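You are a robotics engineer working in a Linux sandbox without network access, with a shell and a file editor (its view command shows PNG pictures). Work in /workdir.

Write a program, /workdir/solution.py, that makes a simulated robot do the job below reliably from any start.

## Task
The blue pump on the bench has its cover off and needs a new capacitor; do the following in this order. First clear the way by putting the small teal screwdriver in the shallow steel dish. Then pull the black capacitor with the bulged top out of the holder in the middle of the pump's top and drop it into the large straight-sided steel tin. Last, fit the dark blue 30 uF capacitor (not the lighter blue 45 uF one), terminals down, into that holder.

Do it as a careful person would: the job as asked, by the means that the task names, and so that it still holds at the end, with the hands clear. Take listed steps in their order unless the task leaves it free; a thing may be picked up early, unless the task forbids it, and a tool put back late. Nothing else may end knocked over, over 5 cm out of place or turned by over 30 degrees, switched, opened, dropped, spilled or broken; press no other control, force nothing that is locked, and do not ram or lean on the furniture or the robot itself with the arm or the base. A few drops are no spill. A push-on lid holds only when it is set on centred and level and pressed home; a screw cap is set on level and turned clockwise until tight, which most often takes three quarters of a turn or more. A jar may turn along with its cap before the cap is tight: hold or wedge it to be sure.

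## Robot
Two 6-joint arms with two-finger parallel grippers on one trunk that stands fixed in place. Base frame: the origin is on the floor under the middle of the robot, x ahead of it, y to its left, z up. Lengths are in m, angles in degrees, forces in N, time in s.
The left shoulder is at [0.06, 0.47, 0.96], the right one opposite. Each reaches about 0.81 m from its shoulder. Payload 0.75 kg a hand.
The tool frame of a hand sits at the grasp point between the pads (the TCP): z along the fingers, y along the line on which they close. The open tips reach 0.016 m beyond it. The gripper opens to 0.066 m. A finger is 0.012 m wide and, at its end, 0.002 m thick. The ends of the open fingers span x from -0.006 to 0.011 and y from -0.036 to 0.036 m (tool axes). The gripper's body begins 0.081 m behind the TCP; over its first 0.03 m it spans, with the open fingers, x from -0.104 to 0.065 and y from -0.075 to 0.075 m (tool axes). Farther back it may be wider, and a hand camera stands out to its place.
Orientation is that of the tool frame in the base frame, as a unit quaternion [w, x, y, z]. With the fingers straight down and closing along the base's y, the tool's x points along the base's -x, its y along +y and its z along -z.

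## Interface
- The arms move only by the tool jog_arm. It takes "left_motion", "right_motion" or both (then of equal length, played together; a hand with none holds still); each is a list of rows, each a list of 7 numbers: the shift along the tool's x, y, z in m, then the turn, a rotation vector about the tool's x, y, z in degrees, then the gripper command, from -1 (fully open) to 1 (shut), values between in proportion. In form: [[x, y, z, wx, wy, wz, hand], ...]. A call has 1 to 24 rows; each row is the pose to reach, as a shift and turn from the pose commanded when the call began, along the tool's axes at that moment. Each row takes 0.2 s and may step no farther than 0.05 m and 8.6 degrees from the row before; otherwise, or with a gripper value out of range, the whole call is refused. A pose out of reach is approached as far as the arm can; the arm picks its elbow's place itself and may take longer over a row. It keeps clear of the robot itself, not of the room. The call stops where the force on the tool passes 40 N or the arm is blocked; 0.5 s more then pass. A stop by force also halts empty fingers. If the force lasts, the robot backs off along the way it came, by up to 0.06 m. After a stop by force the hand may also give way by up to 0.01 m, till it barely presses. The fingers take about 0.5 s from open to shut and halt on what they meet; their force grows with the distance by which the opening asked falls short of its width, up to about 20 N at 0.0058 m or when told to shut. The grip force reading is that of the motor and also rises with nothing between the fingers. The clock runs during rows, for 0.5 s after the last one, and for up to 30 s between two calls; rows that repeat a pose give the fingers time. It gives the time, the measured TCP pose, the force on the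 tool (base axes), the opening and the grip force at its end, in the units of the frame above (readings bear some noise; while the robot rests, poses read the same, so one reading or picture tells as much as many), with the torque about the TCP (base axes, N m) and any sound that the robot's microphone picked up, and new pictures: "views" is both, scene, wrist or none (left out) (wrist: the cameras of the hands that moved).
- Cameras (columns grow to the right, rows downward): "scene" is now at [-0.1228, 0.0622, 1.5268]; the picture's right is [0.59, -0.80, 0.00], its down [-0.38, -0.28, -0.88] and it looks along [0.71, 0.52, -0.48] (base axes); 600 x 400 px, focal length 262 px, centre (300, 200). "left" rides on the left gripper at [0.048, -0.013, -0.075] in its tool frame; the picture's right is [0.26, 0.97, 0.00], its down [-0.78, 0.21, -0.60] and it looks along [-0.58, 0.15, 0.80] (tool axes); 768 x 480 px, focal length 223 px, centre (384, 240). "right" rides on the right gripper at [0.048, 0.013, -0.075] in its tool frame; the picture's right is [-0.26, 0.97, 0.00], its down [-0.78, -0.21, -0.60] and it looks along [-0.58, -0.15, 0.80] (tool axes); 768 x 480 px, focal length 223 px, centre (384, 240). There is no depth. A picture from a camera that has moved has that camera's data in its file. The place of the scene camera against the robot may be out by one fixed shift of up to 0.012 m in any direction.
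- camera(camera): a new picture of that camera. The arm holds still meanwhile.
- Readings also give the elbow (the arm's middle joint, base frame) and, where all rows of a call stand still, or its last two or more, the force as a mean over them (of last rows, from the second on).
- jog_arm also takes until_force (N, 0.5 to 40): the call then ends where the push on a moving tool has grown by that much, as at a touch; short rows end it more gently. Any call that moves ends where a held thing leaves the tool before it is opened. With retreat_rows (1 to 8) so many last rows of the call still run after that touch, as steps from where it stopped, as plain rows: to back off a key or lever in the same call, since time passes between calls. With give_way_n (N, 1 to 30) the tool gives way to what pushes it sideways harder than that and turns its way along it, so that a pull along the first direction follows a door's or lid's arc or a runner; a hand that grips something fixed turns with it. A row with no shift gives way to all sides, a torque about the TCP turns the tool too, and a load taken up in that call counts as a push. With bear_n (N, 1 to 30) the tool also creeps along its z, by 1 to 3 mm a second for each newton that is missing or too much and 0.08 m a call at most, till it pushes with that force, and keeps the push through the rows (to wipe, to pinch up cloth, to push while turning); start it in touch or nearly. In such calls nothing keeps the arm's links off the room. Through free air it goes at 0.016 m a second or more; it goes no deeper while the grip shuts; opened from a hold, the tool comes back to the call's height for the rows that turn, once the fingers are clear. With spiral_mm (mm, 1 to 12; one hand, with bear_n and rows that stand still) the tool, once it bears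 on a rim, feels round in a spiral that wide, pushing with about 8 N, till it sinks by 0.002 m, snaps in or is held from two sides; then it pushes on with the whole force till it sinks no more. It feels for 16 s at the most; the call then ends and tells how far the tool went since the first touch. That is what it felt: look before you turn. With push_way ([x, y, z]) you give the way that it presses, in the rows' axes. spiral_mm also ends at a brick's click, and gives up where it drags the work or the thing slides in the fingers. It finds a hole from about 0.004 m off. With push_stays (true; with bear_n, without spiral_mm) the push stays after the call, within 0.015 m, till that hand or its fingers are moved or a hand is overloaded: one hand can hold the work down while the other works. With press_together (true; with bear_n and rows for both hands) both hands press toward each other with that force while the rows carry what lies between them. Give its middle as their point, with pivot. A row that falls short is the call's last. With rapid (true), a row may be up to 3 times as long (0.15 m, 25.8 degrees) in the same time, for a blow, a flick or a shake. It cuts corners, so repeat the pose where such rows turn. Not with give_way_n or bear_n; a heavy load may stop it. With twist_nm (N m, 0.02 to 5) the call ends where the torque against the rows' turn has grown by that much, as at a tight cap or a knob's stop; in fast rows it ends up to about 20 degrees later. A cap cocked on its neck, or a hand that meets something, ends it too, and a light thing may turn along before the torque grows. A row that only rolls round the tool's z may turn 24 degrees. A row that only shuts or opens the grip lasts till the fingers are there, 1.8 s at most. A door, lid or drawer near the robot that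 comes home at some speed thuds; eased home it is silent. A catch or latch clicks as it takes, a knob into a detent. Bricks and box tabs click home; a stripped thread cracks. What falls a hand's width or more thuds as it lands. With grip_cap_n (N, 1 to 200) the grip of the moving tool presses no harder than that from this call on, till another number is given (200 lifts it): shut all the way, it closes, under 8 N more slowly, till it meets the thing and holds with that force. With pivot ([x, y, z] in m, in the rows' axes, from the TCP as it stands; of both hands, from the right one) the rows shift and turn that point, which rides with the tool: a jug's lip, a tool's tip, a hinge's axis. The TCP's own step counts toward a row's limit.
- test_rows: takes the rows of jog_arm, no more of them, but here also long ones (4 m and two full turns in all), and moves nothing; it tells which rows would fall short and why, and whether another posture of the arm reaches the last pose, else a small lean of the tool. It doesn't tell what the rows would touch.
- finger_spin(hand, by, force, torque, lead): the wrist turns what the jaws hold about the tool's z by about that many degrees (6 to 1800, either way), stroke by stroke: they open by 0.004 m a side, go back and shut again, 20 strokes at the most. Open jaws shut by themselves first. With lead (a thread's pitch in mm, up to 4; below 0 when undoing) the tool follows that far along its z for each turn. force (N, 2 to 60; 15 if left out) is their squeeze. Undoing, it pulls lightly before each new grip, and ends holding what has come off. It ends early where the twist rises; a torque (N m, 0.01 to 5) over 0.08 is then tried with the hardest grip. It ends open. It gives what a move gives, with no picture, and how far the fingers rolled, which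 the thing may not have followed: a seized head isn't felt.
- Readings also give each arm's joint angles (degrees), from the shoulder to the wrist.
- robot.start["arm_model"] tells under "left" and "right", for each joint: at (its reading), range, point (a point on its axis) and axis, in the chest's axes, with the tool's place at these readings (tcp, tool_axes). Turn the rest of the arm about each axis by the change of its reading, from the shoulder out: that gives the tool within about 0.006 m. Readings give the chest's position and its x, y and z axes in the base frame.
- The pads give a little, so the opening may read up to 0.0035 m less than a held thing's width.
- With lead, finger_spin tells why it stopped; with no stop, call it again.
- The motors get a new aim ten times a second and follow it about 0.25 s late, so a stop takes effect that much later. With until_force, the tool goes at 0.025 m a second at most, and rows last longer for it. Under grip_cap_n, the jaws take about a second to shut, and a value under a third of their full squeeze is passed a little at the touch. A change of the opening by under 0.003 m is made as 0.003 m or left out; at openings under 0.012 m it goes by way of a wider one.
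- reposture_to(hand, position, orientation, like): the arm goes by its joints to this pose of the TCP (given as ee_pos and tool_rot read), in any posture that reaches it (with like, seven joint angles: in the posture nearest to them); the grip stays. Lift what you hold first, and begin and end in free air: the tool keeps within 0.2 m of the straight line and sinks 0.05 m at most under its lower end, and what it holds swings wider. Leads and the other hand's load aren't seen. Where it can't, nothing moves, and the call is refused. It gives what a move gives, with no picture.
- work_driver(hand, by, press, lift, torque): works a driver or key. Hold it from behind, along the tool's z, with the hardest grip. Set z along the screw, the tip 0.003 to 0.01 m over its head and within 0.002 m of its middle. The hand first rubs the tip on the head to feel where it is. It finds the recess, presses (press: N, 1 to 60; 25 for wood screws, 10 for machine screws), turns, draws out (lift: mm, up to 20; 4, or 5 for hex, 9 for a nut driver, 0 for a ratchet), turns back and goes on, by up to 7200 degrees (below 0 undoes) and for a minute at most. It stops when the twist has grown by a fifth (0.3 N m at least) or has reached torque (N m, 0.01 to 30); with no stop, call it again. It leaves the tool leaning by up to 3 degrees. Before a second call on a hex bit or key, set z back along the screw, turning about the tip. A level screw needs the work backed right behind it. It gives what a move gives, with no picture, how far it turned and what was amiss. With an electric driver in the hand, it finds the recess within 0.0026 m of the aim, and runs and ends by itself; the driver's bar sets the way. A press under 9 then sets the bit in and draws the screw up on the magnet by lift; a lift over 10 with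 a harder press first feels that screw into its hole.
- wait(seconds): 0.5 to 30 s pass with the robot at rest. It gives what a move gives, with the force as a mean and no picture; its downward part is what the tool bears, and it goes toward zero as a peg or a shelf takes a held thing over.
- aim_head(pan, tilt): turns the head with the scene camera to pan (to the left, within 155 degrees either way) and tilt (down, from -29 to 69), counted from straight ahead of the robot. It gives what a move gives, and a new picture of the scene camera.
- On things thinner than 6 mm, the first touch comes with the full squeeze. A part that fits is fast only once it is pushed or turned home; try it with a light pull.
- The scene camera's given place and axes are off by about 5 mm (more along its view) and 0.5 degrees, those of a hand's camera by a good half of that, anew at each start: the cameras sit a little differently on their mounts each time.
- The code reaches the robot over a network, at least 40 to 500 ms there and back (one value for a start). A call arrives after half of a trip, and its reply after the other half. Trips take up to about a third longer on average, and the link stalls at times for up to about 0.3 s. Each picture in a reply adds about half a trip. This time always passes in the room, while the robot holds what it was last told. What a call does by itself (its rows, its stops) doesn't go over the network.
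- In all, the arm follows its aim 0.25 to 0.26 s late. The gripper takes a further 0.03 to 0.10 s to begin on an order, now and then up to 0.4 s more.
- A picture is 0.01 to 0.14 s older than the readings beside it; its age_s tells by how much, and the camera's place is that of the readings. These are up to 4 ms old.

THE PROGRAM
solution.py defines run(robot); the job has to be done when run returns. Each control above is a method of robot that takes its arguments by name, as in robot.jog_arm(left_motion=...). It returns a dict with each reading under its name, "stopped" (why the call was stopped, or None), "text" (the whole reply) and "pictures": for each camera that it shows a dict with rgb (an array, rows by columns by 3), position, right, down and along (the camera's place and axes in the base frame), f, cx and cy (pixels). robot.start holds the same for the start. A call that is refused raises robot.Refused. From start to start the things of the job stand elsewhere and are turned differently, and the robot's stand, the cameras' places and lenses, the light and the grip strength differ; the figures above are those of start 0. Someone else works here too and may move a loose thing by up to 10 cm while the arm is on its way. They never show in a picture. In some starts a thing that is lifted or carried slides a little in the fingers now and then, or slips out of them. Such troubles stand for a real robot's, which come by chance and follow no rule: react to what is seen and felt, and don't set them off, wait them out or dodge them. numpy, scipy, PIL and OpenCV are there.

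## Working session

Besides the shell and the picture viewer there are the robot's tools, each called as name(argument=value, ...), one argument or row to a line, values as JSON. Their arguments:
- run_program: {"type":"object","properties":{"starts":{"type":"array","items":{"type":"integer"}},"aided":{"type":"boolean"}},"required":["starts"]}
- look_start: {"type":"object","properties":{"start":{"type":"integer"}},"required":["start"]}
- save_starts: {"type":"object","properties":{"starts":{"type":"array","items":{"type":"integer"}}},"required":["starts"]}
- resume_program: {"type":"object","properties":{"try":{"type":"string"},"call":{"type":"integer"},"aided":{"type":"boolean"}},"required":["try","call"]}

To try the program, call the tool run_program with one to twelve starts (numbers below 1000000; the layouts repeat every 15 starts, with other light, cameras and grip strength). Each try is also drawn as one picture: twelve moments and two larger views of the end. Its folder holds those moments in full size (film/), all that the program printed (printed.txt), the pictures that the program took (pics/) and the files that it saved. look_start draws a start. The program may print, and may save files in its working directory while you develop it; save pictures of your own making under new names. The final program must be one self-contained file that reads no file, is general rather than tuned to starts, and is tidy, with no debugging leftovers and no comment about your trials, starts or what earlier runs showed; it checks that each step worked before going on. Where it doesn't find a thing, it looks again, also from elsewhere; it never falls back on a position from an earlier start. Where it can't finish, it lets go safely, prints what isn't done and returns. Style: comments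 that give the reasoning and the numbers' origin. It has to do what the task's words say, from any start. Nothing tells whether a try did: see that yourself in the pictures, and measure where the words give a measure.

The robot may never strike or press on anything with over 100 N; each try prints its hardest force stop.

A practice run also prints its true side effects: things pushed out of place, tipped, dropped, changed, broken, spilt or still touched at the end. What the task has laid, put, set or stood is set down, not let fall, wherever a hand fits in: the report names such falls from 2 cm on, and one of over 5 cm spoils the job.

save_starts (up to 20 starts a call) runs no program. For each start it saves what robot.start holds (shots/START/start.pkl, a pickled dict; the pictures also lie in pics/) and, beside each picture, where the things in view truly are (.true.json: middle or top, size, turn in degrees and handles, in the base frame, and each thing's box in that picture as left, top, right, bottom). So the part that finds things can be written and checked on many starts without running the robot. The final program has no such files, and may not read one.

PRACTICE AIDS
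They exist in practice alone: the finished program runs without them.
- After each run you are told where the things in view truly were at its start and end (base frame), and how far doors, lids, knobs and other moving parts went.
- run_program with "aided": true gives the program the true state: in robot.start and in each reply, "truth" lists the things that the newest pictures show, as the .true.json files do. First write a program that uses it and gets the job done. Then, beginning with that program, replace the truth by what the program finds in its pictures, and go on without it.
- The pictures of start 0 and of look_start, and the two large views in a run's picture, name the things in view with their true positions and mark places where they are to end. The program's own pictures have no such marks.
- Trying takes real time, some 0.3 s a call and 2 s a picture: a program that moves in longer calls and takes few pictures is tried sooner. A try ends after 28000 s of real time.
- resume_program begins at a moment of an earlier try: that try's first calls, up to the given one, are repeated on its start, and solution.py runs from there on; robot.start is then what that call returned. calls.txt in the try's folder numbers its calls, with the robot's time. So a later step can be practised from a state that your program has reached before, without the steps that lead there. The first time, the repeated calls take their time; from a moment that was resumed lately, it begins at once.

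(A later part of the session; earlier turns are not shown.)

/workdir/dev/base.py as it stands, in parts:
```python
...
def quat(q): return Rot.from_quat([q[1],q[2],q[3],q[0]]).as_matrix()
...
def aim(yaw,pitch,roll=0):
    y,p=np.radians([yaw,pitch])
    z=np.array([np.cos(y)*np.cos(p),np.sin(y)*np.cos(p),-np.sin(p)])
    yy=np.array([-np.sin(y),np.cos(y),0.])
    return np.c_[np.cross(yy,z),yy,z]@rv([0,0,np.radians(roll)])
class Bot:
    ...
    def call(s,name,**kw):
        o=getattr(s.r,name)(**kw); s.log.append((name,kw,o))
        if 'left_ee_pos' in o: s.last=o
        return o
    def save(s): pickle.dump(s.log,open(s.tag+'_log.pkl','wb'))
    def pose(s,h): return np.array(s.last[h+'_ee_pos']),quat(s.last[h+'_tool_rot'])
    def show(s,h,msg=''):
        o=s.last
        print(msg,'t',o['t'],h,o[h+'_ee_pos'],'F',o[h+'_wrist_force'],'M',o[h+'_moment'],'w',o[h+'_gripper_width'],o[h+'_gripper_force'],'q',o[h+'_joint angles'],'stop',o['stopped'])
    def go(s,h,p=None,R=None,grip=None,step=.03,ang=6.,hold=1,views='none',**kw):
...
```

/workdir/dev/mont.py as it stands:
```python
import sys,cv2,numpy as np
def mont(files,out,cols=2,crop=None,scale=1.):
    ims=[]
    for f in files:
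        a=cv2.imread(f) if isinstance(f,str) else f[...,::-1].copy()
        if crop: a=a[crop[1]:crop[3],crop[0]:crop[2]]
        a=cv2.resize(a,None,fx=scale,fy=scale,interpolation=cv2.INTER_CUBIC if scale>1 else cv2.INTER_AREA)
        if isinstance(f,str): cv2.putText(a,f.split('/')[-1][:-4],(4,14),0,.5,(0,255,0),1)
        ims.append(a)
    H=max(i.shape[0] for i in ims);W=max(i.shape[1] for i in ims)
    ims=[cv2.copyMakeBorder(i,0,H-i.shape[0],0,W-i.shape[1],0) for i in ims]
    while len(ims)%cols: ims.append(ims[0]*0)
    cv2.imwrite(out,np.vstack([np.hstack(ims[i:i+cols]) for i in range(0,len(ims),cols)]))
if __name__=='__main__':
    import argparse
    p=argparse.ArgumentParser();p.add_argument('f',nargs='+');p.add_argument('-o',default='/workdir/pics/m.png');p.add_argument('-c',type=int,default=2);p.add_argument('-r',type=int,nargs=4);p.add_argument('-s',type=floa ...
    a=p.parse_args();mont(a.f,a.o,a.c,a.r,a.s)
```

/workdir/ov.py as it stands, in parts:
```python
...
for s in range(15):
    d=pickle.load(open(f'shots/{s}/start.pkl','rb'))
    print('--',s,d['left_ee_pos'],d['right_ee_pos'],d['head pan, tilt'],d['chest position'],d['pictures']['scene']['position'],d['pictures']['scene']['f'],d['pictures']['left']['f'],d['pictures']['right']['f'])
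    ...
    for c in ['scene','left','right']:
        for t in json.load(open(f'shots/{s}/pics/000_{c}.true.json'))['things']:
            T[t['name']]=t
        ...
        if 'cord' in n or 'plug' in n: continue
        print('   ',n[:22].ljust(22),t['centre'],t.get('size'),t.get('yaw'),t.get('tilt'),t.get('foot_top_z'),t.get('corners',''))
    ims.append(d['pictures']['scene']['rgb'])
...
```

View /workdir/pics/m.png

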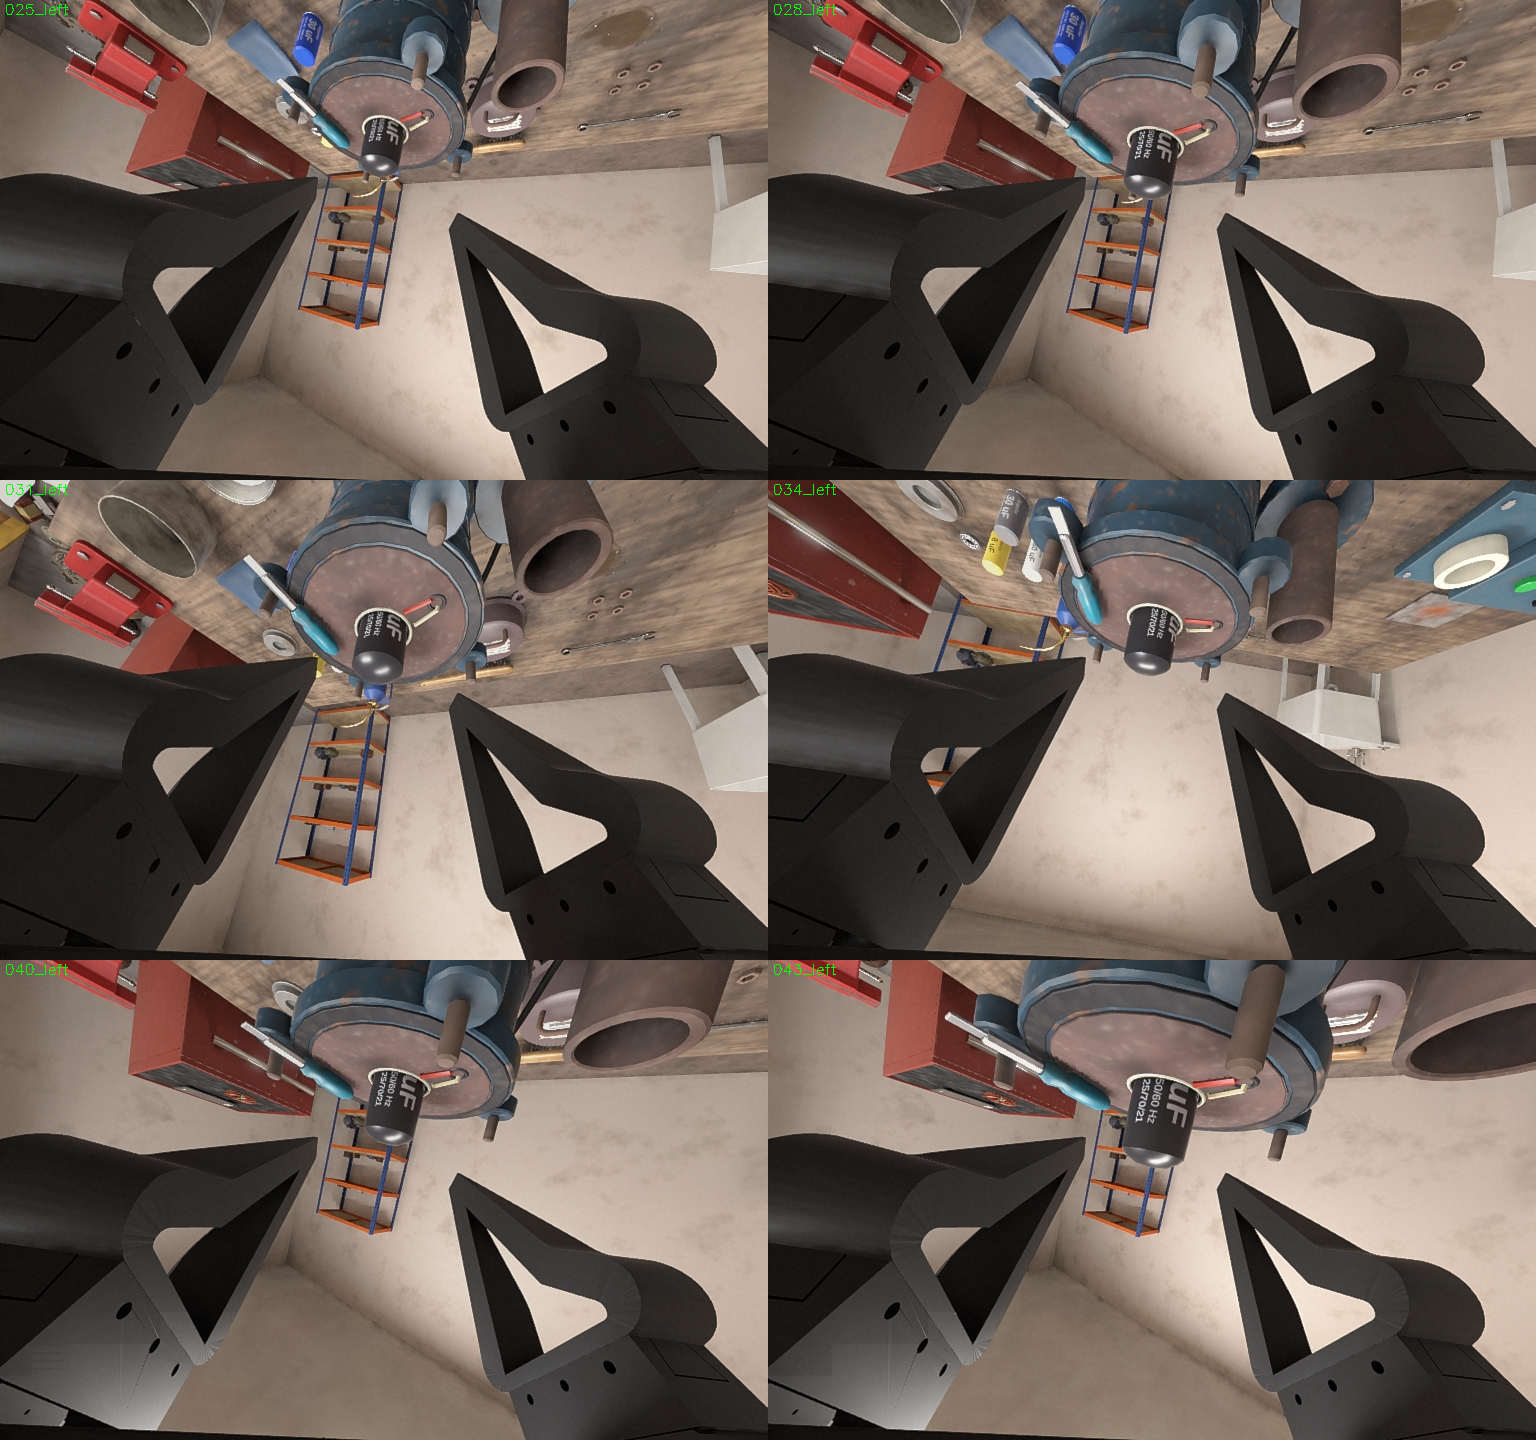

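View /workdir/pics/m2.png

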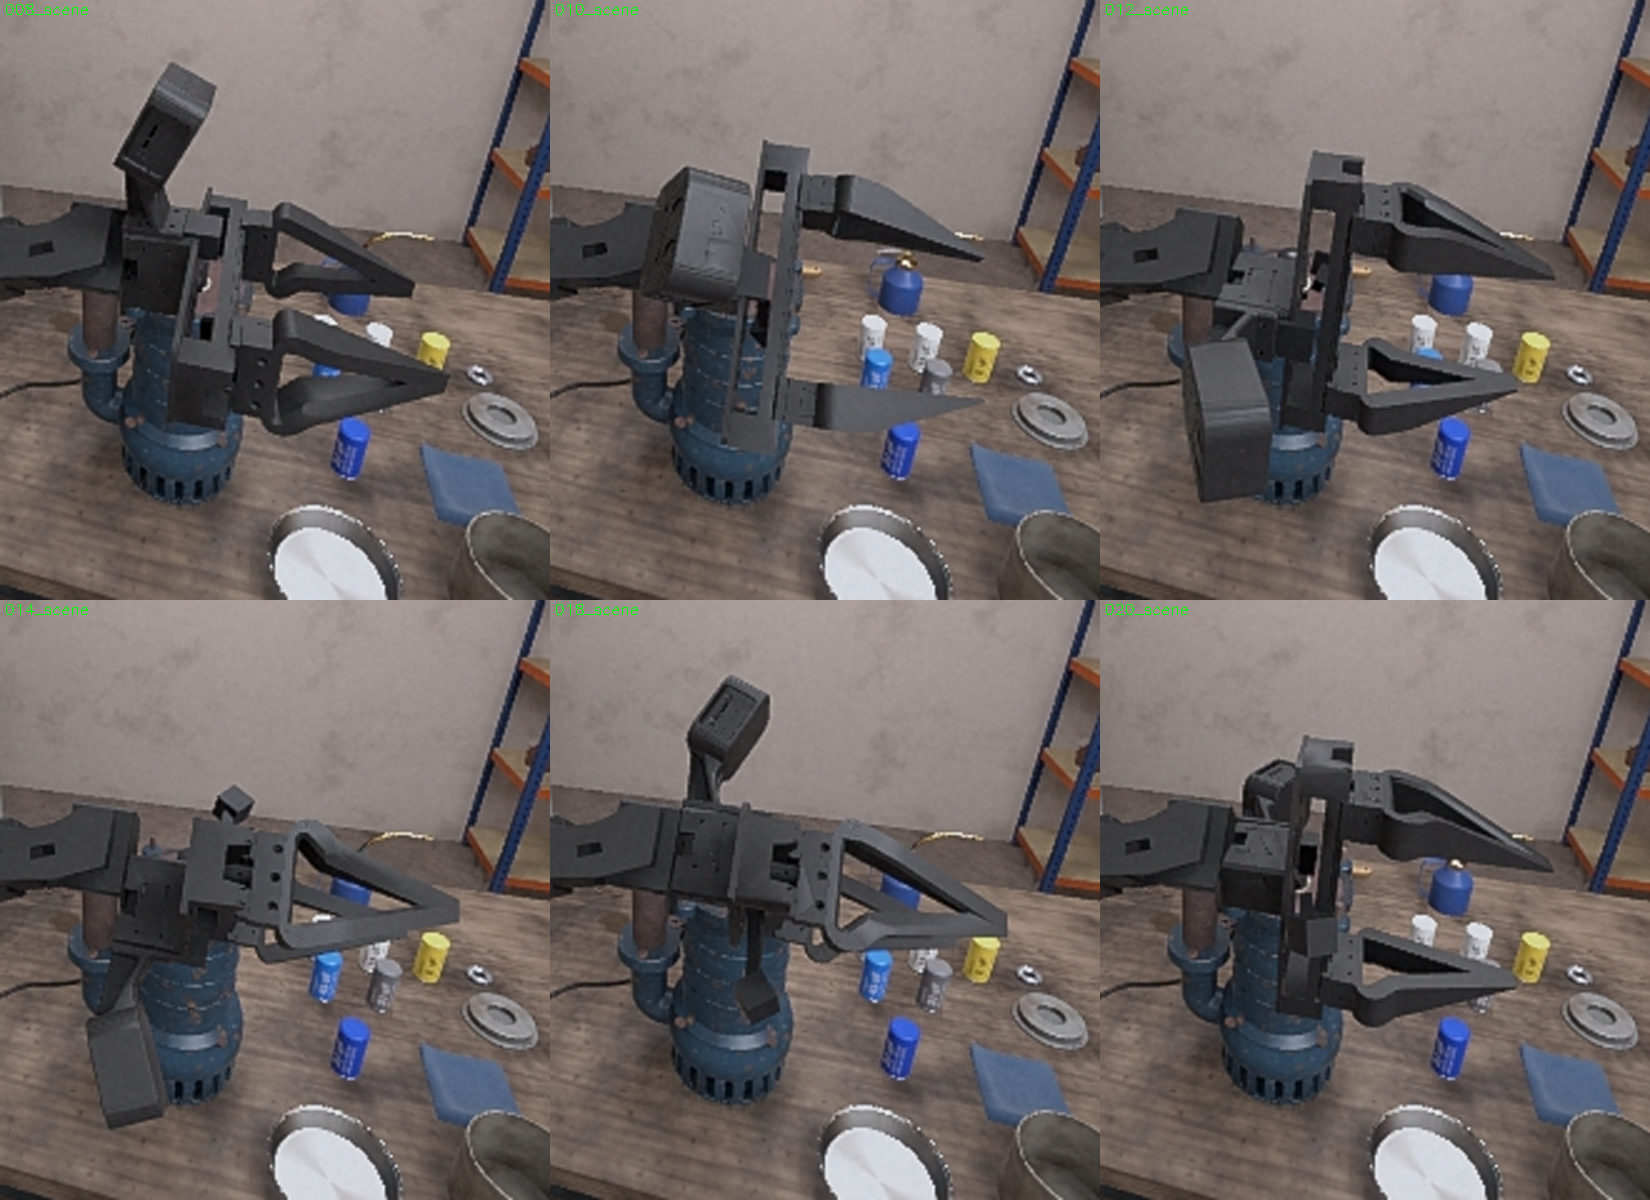

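```bash
cd /workdir; cat > dev/e1.py <<'E'
import sys; sys.path.insert(0,'/workdir')
from dev.base import *
from dev.mont import mont
log=pickle.load(open('runs/003_start1/r_log.pkl','rb'))
def proj(pic,P):
    d=np.atleast_2d(P)-pic['position']; z=d@pic['along']
    return np.c_[pic['cx']+pic['f']*(d@pic['right'])/z,pic['cy']+pic['f']*(d@pic['down'])/z]
def circ(c,r,n=60):
    a=np.linspace(0,2*np.pi,n); return np.array(c)+r*np.c_[np.cos(a),np.sin(a),0*a]
ims=[]
for i,(n,kw,o) in enumerate(log):
    if i and 'left' in o.get('pictures',{}):
        pic=o['pictures']['left']; im=cv2.resize(pic['rgb'],None,fx=2,fy=2,interpolation=cv2.INTER_CUBIC)
        R=quat(o['left_tool_rot']); print(i,R.T@(pic['position']-o['left_ee_pos']),R.T@pic['right'],R.T@pic['along'])
        for c,r in [([.52,.07,1.09],.025),([.52,.07,1.09],.08),([.52,.07,1.13],.0205),([.556,-.172,.865],.02),([.406,-.333,.87],.06),([.379,-.133,.822],.075)]:
            cv2.polylines(im,[(proj(pic,circ(c,r))*2).astype(np.int32)],True,(0,255,0),1)
        ims.append(im[:500,200:1200])
mont(ims[:6],'pics/m.png',2,scale=.8)
E
python3 dev/e1.py
```

```text
22 [ 0.04838803 -0.01254983 -0.07382893] [ 2.56150818e-01  9.66604637e-01 -1.17026074e-04] [-0.57694515  0.1530552   0.80234533]
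25 [ 0.04820636 -0.0123908  -0.07389631] [ 0.25517839  0.96685362 -0.00103078] [-0.57674253  0.15295755  0.80241103]
28 [ 0.04811799 -0.012795   -0.07411509] [ 2.55113888e-01  9.66837914e-01 -4.92618271e-04] [-0.57720155  0.15264576  0.80214268]
31 [ 0.04830895 -0.01269175 -0.07389063] [ 0.25545186  0.96688571 -0.00165444] [-0.57666777  0.15377926  0.80234544]
34 [ 0.04824194 -0.01210452 -0.07408405] [2.55430659e-01 9.66757851e-01 1.28829481e-04] [-0.57618615  0.15226786  0.8030006 ]
37 [ 0.04839906 -0.01252044 -0.07398101] [ 0.25590647  0.96669001 -0.00108164] [-0.57611358  0.15338228  0.80288607]
40 [ 0.04829839 -0.01236389 -0.07384721] [2.55202206e-01 9.66846508e-01 8.20977499e-04] [-0.57758766  0.15174001  0.8020776 ]
```

View /workdir/pics/m.png

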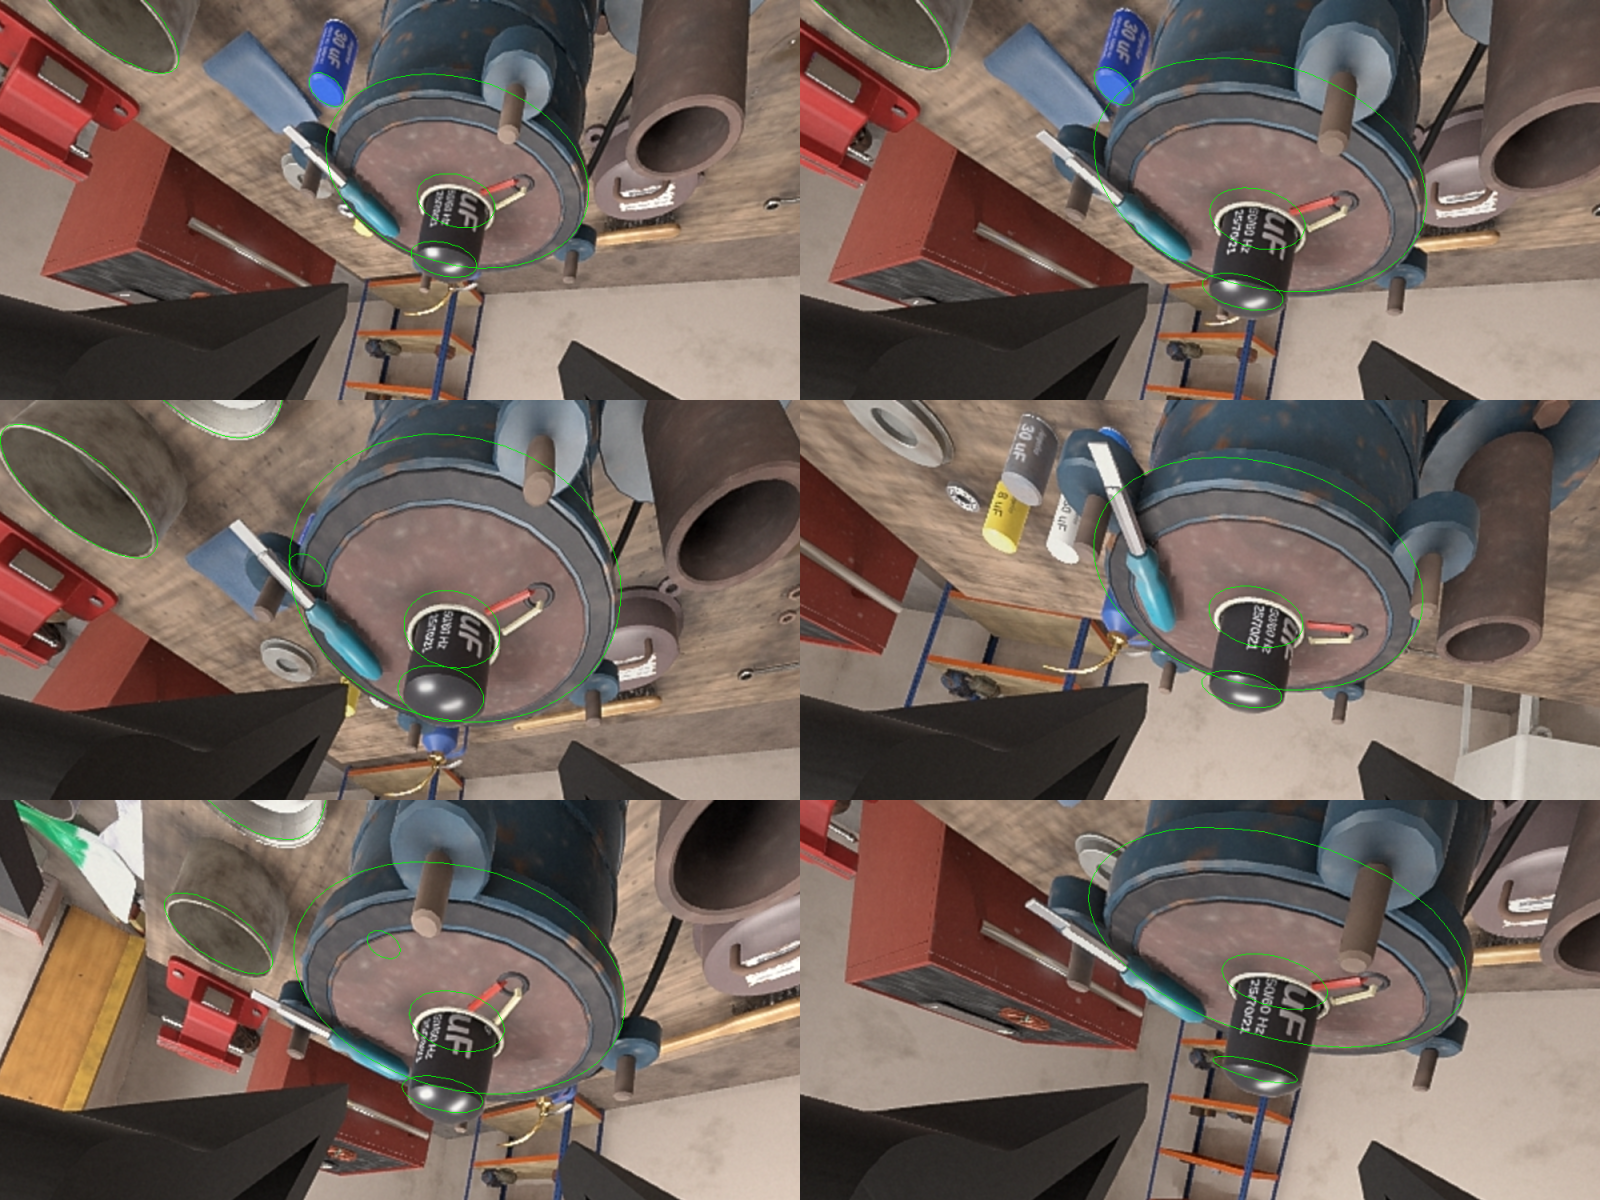

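```bash
cd /workdir; cat >> dev/base.py <<'E'
def proj(pic,P):
    d=np.atleast_2d(P)-pic['position']; z=d@pic['along']
    return np.c_[pic['cx']+pic['f']*(d@pic['right'])/z,pic['cy']+pic['f']*(d@pic['down'])/z]
def circ(c,r,n=60):
    a=np.linspace(0,2*np.pi,n); return np.array(c)+r*np.c_[np.cos(a),np.sin(a),0*a]
E
cat > dev/e2.py <<'E'
import sys,json; sys.path.insert(0,'/workdir')
from dev.base import *
from dev.mont import mont
ims=[]
for s in range(15):
    d=pickle.load(open(f'shots/{s}/start.pkl','rb'))
    for c in ('left','right'):
        pic=d['pictures'][c]; im=pic['rgb'].copy(); n=0
        for t in json.load(open(f'shots/{s}/pics/000_{c}.true.json'))['things']:
            if 'box' in t and t['name'] in('scrap tin','nut dish','new dark blue thirty microfarad capacitor','bulged capacitor'):
                for z in t['foot_top_z']:
                    cv2.polylines(im,[(proj(pic,circ([*t['centre'][:2],z],t['size'][0]/2))*16).astype(np.int32)],True,(0,255,0),1,cv2.LINE_AA,4)
                n+=1
        if n>=2: cv2.putText(im,f'{s}{c}',(4,20),0,.7,(255,0,0),2); ims.append(im)
print(len(ims))
mont(ims[:9],'pics/m.png',3,scale=.8)
E
python3 dev/e2.py
```

```text
22
```

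View /workdir/pics/m.png

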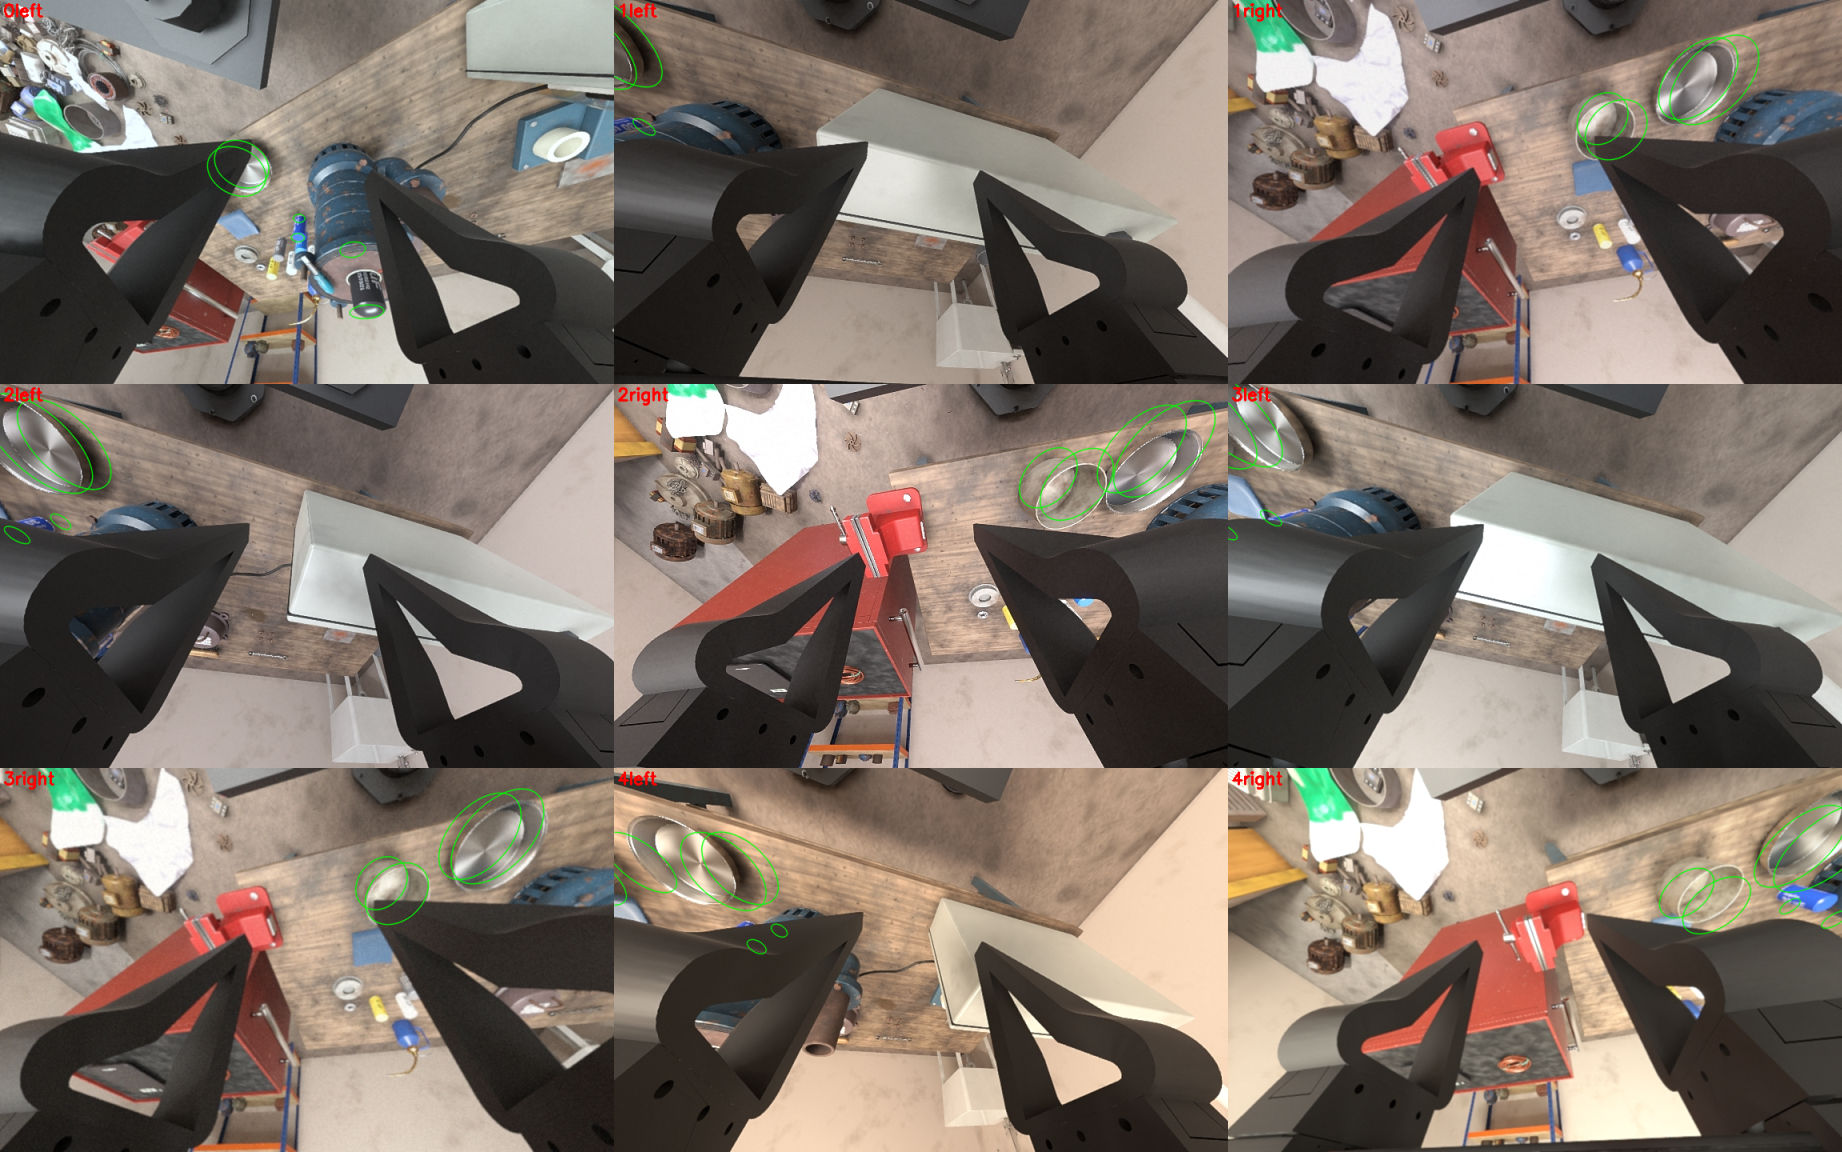

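```bash
cd /workdir; P=runs/003_start1/pics; python3 dev/mont.py $P/031_left.png -o pics/m.png -c 1 -r 220 0 520 230 -s 5; python3 dev/mont.py $P/043_left.png -o pics/m2.png -c 1 -r 160 0 600 230 -s 3.5
```

```text
(no output)
```

View /workdir/pics/m.png

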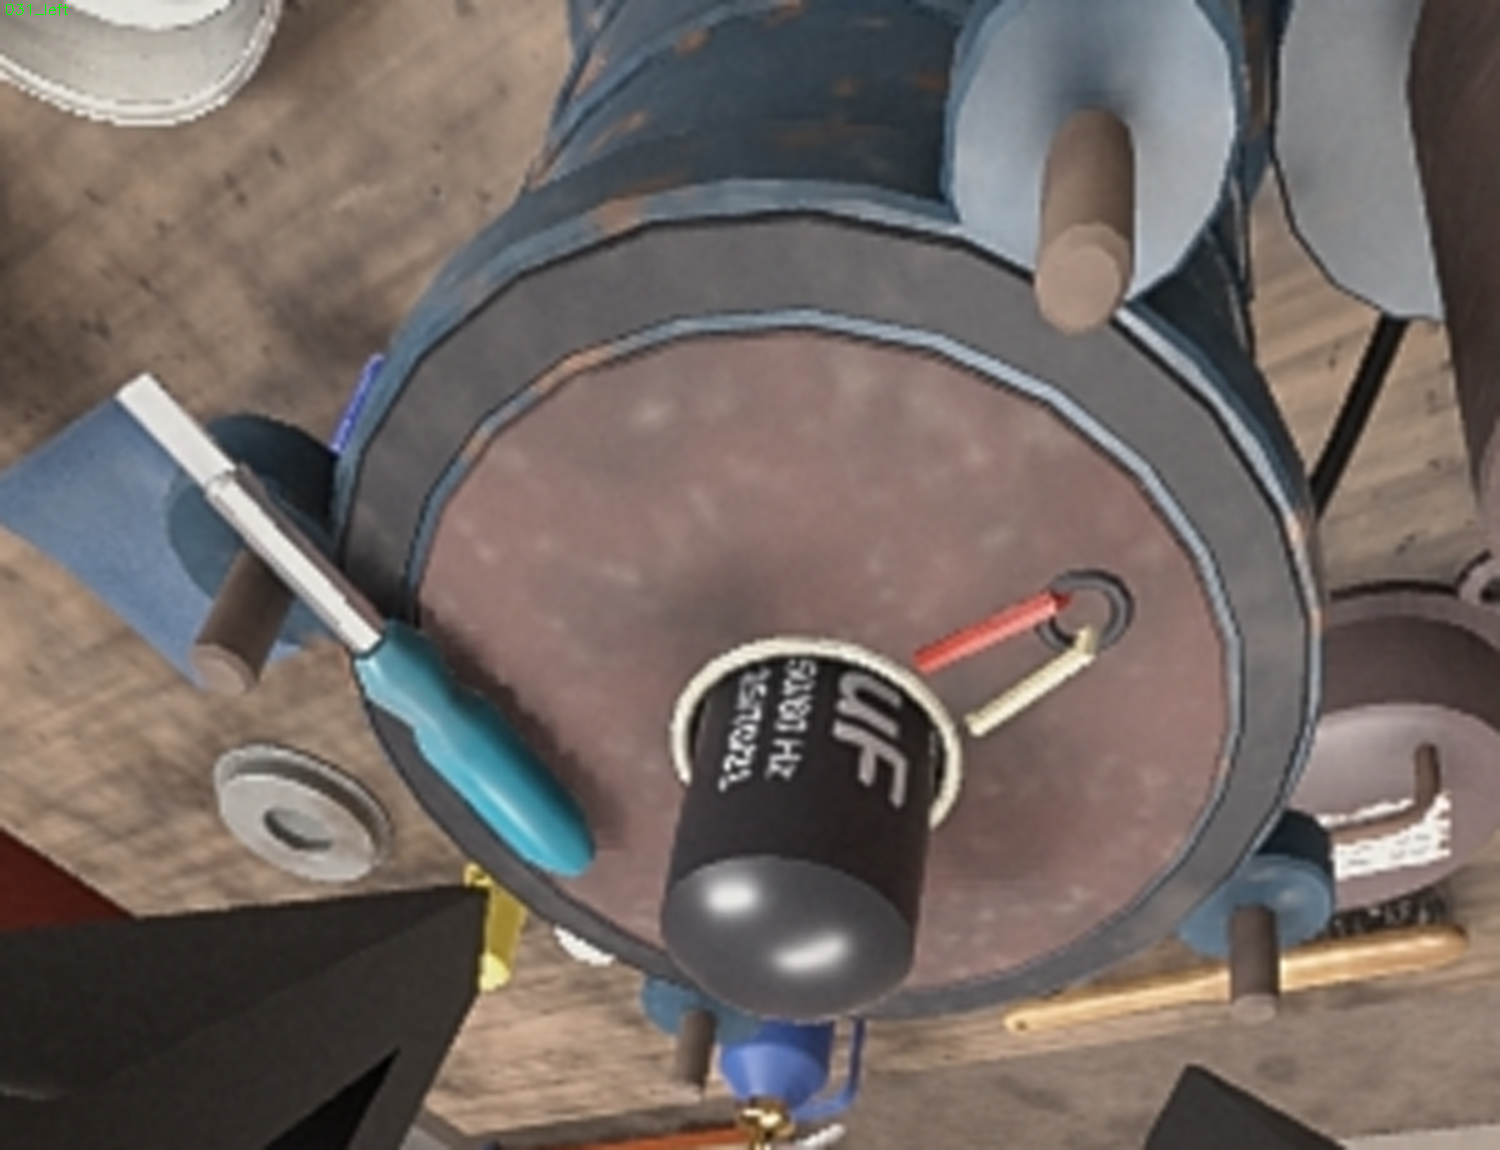

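View /workdir/pics/m2.png

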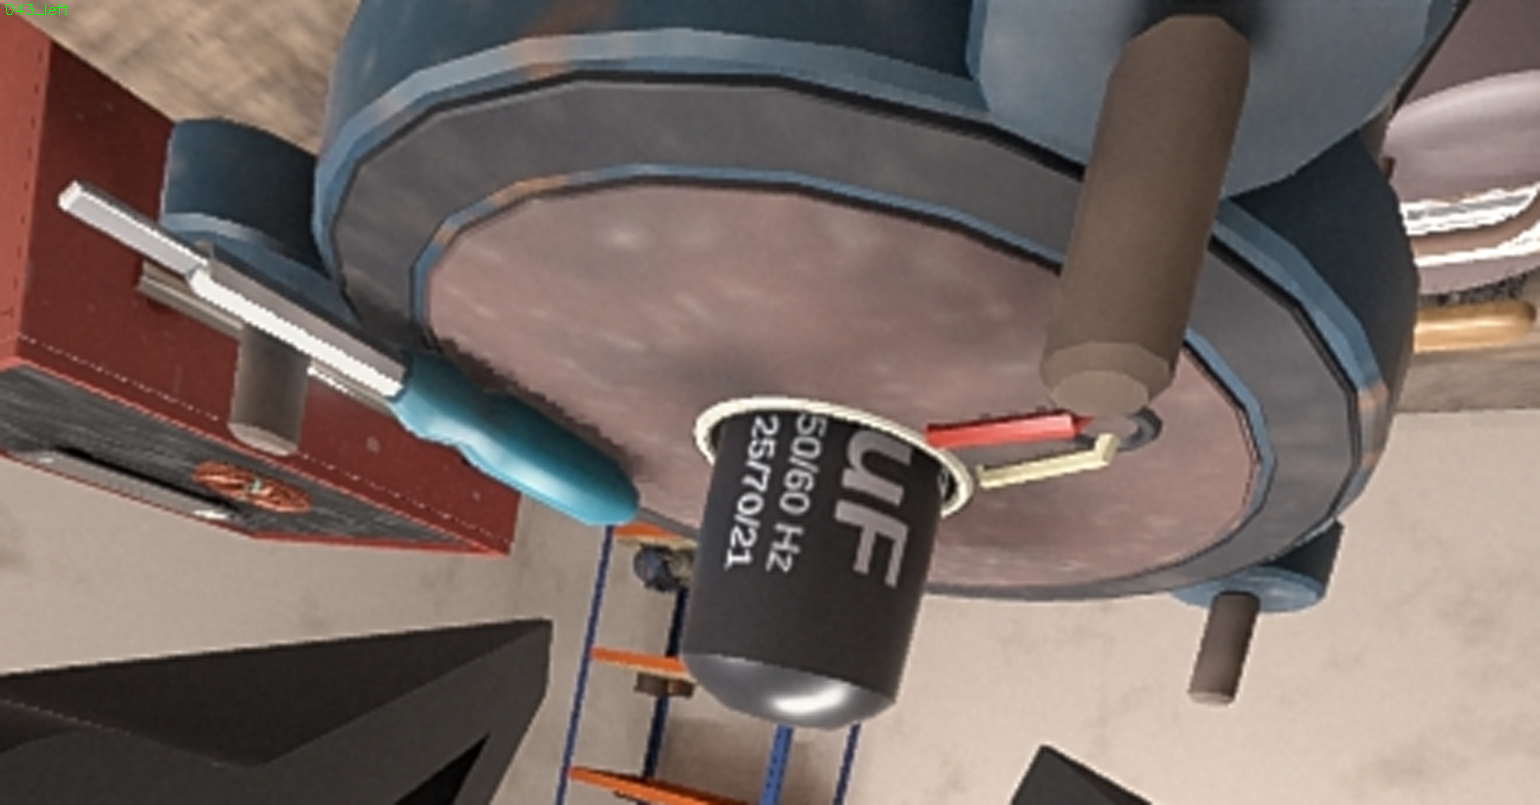

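```bash
cd /workdir; cat >> dev/base.py <<'E'
def ray(pic,uv):
    uv=np.atleast_2d(uv)
    d=pic['along']+np.outer((uv[:,0]-pic['cx'])/pic['f'],pic['right'])+np.outer((uv[:,1]-pic['cy'])/pic['f'],pic['down'])
    return d/np.linalg.norm(d,axis=1)[:,None]
def onplane(pic,uv,z):
    d=ray(pic,uv); return pic['position']+d*((z-pic['position'][2])/d[:,2])[:,None]
def tri(obs):
    A=np.zeros((3,3));b=np.zeros(3)
    for pic,uv in obs:
        d=ray(pic,uv)[0]; M=np.eye(3)-np.outer(d,d); A+=M; b+=M@pic['position']
    p=np.linalg.solve(A,b); return p,[np.round(proj(pic,p)[0]-uv,1) for pic,uv in obs]
E
cat > dev/e3.py <<'E'
import sys; sys.path.insert(0,'/workdir')
from dev.base import *
from dev.mont import mont
log=pickle.load(open('runs/003_start1/r_log.pkl','rb'))
a=log[28][2]['pictures']['left']; b=log[40][2]['pictures']['left']
for n,u,v in [('A',(436,56.6),(474.3,112)),('B',(264.4,133.6),(235.7,125.7)),('C',(471.4,201.6),(505.7,199)),('tip',(247,77),(179.4,55.7)),('fer',(294.4,129),(274.3,108)),('end',(336,173.6),(340.6,145)),('grom',(436.6,122.8),(480,121))]:
    p,r=tri([(a,u),(b,v)]); print(n,np.round(p-[.52,.07,0],4),r)
# rectified top views
ims=[]
for i in (22,25,28,31,34,37):
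    pic=log[i][2]['pictures']['left']
    g=np.mgrid[-.11:.11:.0004,-.11:.11:.0004]; P=np.c_[.52-g[0].ravel(),.07-g[1].ravel(),np.full(g[0].size,1.092)]
    uv=(proj(pic,P)-.5).astype(np.float32).reshape(*g[0].shape,2)
    im=cv2.remap(pic['rgb'],uv[...,0],uv[...,1],cv2.INTER_CUBIC)
    for r in (.025,.06,.075): cv2.circle(im,(275,275),int(r/.0004),(0,255,0),1)
    ims.append(im)
mont(ims,'pics/m.png',3)
E
python3 dev/e3.py
```

```text
A [-0.058   0.0624  1.1166] [array([ 1.7, -0.3]), array([-3.3, -0.2])]
B [-0.0584 -0.0577  1.1166] [array([1.9, 1.1]), array([-2.9, -1. ])]
C [0.0635 0.0617 1.1149] [array([ 1.2, -0.1]), array([-1.6, -0.2])]
tip [-0.0848 -0.0461  1.1026] [array([1.4, 1.1]), array([-2.8, -1.4])]
fer [-0.0457 -0.0479  1.1017] [array([1.7, 0.9]), array([-2.6, -1. ])]
end [ 0.0057 -0.0485  1.1015] [array([1.8, 0.5]), array([-2.3, -0.6])]
grom [-0.0089  0.0498  1.0951] [array([ 2.5, -0.3]), array([-4. , -0.2])]
```

View /workdir/pics/m.png

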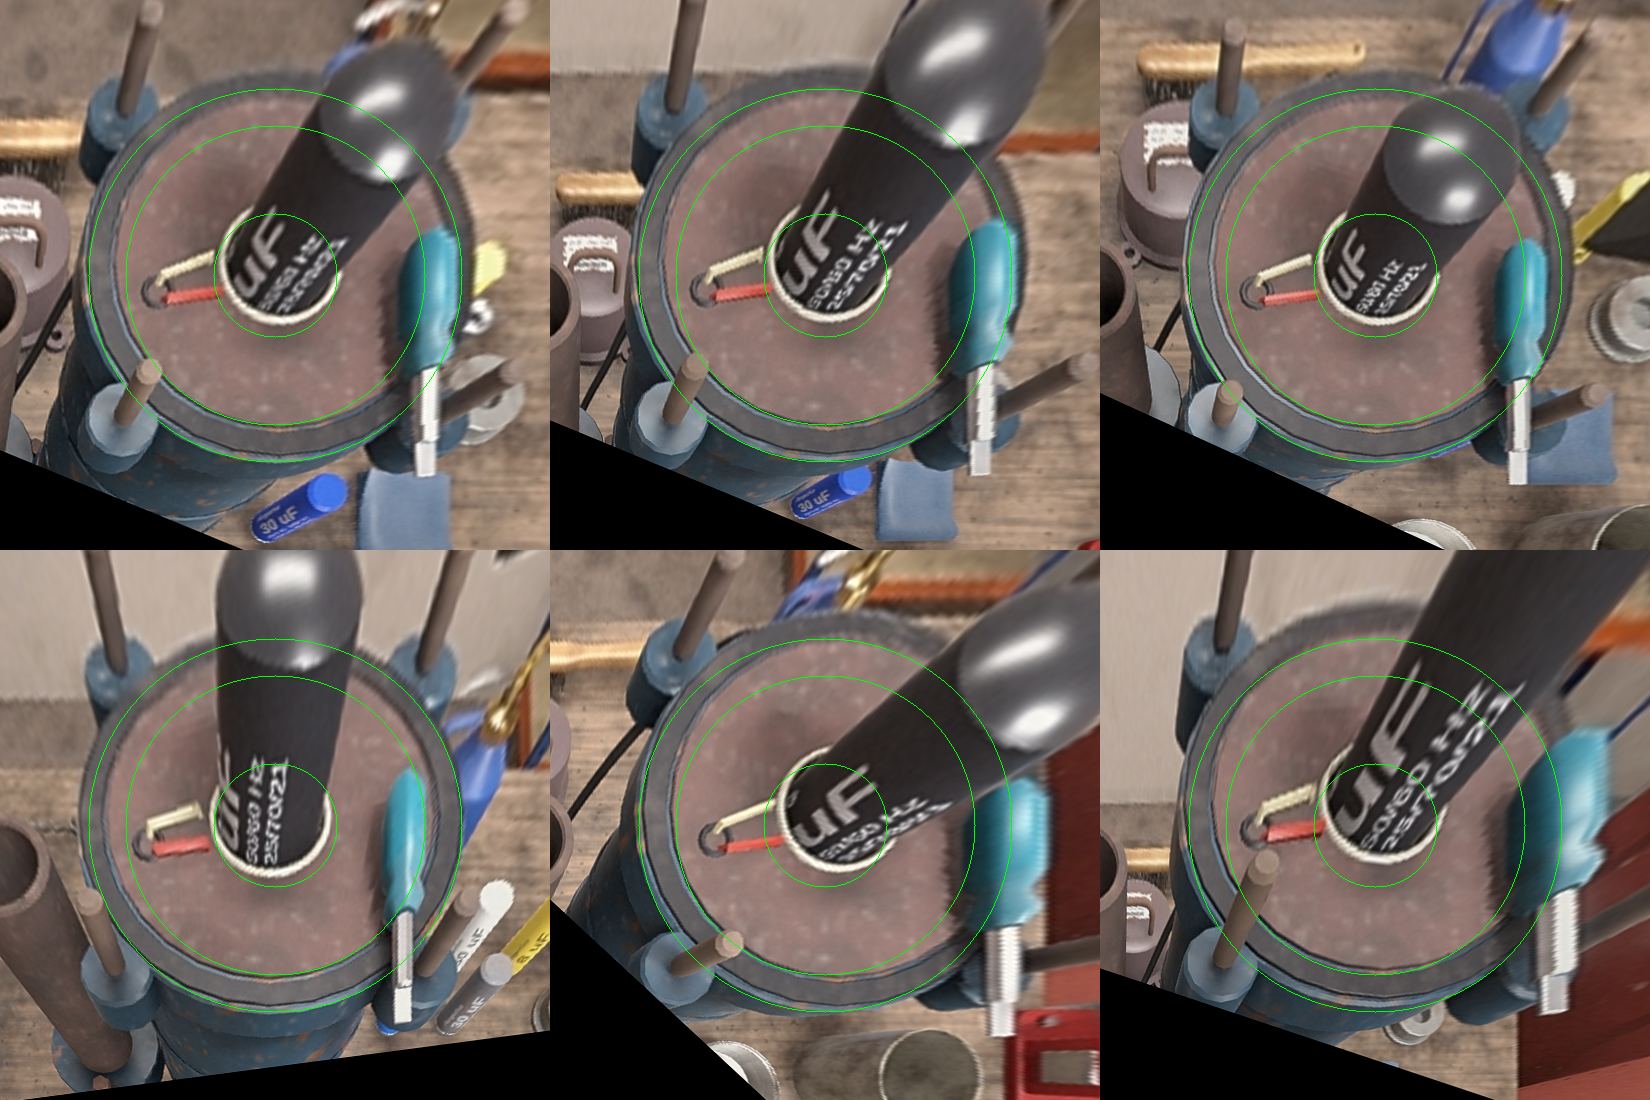

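```bash
cd /workdir; cat >> dev/base.py <<'E'
def settle(b,h,p,R,n=2,tol=.0015,**kw):
    for i in range(n+1):
        o=b.go(h,p,R,**kw)
        if np.linalg.norm(b.pose(h)[0]-p)<tol or o['stopped']: break
    return o
def truth(o):
    return {t['name']:t for t in o['truth']}
def pt(o,*names):
    for t in o['truth']:
        if any(n in t['name'] for n in names): print('   T',t['name'][:20],t['centre'],t.get('yaw'),t.get('tilt'),t.get('foot_top_z'))
E
cat > solution.py <<'E'
import sys,os
sys.path.insert(0,'/workdir')
from dev.base import *
def run(robot):
    b=Bot(robot)
    h='left'
    b.go(h,[.3,.47,1.2])
    b.go(h,[.36,.2,1.22],aim(-30,50),grip=0.1)
    P=np.array([.52,.07,1.1])
    R=aim(-20,45)
    H=np.array([.503,.021,1.1015])
    p=H-R@[.002,0,.011]
    settle(b,h,p-R[:,2]*.04,R)
    b.call('camera',camera='left')
    settle(b,h,p-R[:,2]*.012,R,step=.01)
    b.call('camera',camera='left')
    o=settle(b,h,p,R,step=.005)
    b.call('camera',camera='left')
    o=b.call('jog_arm',left_motion=[[0,0,0,0,0,0,1]],views='both'); b.grip[h]=1; b.show(h); pt(o,'screwd')
    o=b.go(h,p+[0,0,.04]-R[:,2]*.01,R,step=.01,views='both'); pt(o,'screwd')
    b.go(h,[.38,.02,1.17],aim(-50,45))
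    R=aim(-62,50)
    D=np.array([.379,-.133,.80])
    b.go(h,[.36,-.1,1.1],R)
    o=settle(b,h,D+[0,0,.08],R); o=b.call('camera',camera='left'); pt(o,'screwd')
    o=b.go(h,D+[0,0,.03],R,step=.01,views='both'); pt(o,'screwd')
    for i in range(4):
        o=b.go(h,D+[0,0,.02-.008*i],R,step=.004,views='wrist'); pt(o,'screwd')
    o=b.call('jog_arm',left_motion=[[0,0,0,0,0,0,0]],views='both'); b.grip[h]=0; b.show(h); pt(o,'screwd')
    o=b.go(h,D+[0,0,.1],R,views='both'); pt(o,'screwd','dish')
    b.go(h,[.33,-.05,1.15],aim(-50,45),grip=-1)
    R=aim(-30,35)
    b.go(h,[.4,.13,1.2],R)
    p=np.array([.52,.07,1.121])
    settle(b,h,p-R[:,2]*.05,R)
    b.call('camera',camera='left')
    settle(b,h,p,R,step=.01)
    b.call('camera',camera='left')
    o=b.call('jog_arm',left_motion=[[0,0,0,0,0,0,1]],views='both'); b.grip[h]=1; b.show(h); pt(o,'bulged')
    up=R.T@[0,0,1.]
    for i in range(8):
        o=b.call('jog_arm',left_motion=[[*(up*.005*k),0,0,0,1] for k in (1,2,2)],views='wrist'); b.show(h); pt(o,'bulged'); print([l for l in o['text'].split('\n') if not l.startswith(('left_','right_','chest','head','t:'))])
    b.go(h,[.42,.15,1.21],R,views='both')
    b.go(h,[.42,.15,1.21],aim(-30,55),views='both')
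    b.go(h,[.44,.2,1.2],aim(-30,55,-30),views='both')
    b.save()
E
```

```text
(no output)
```

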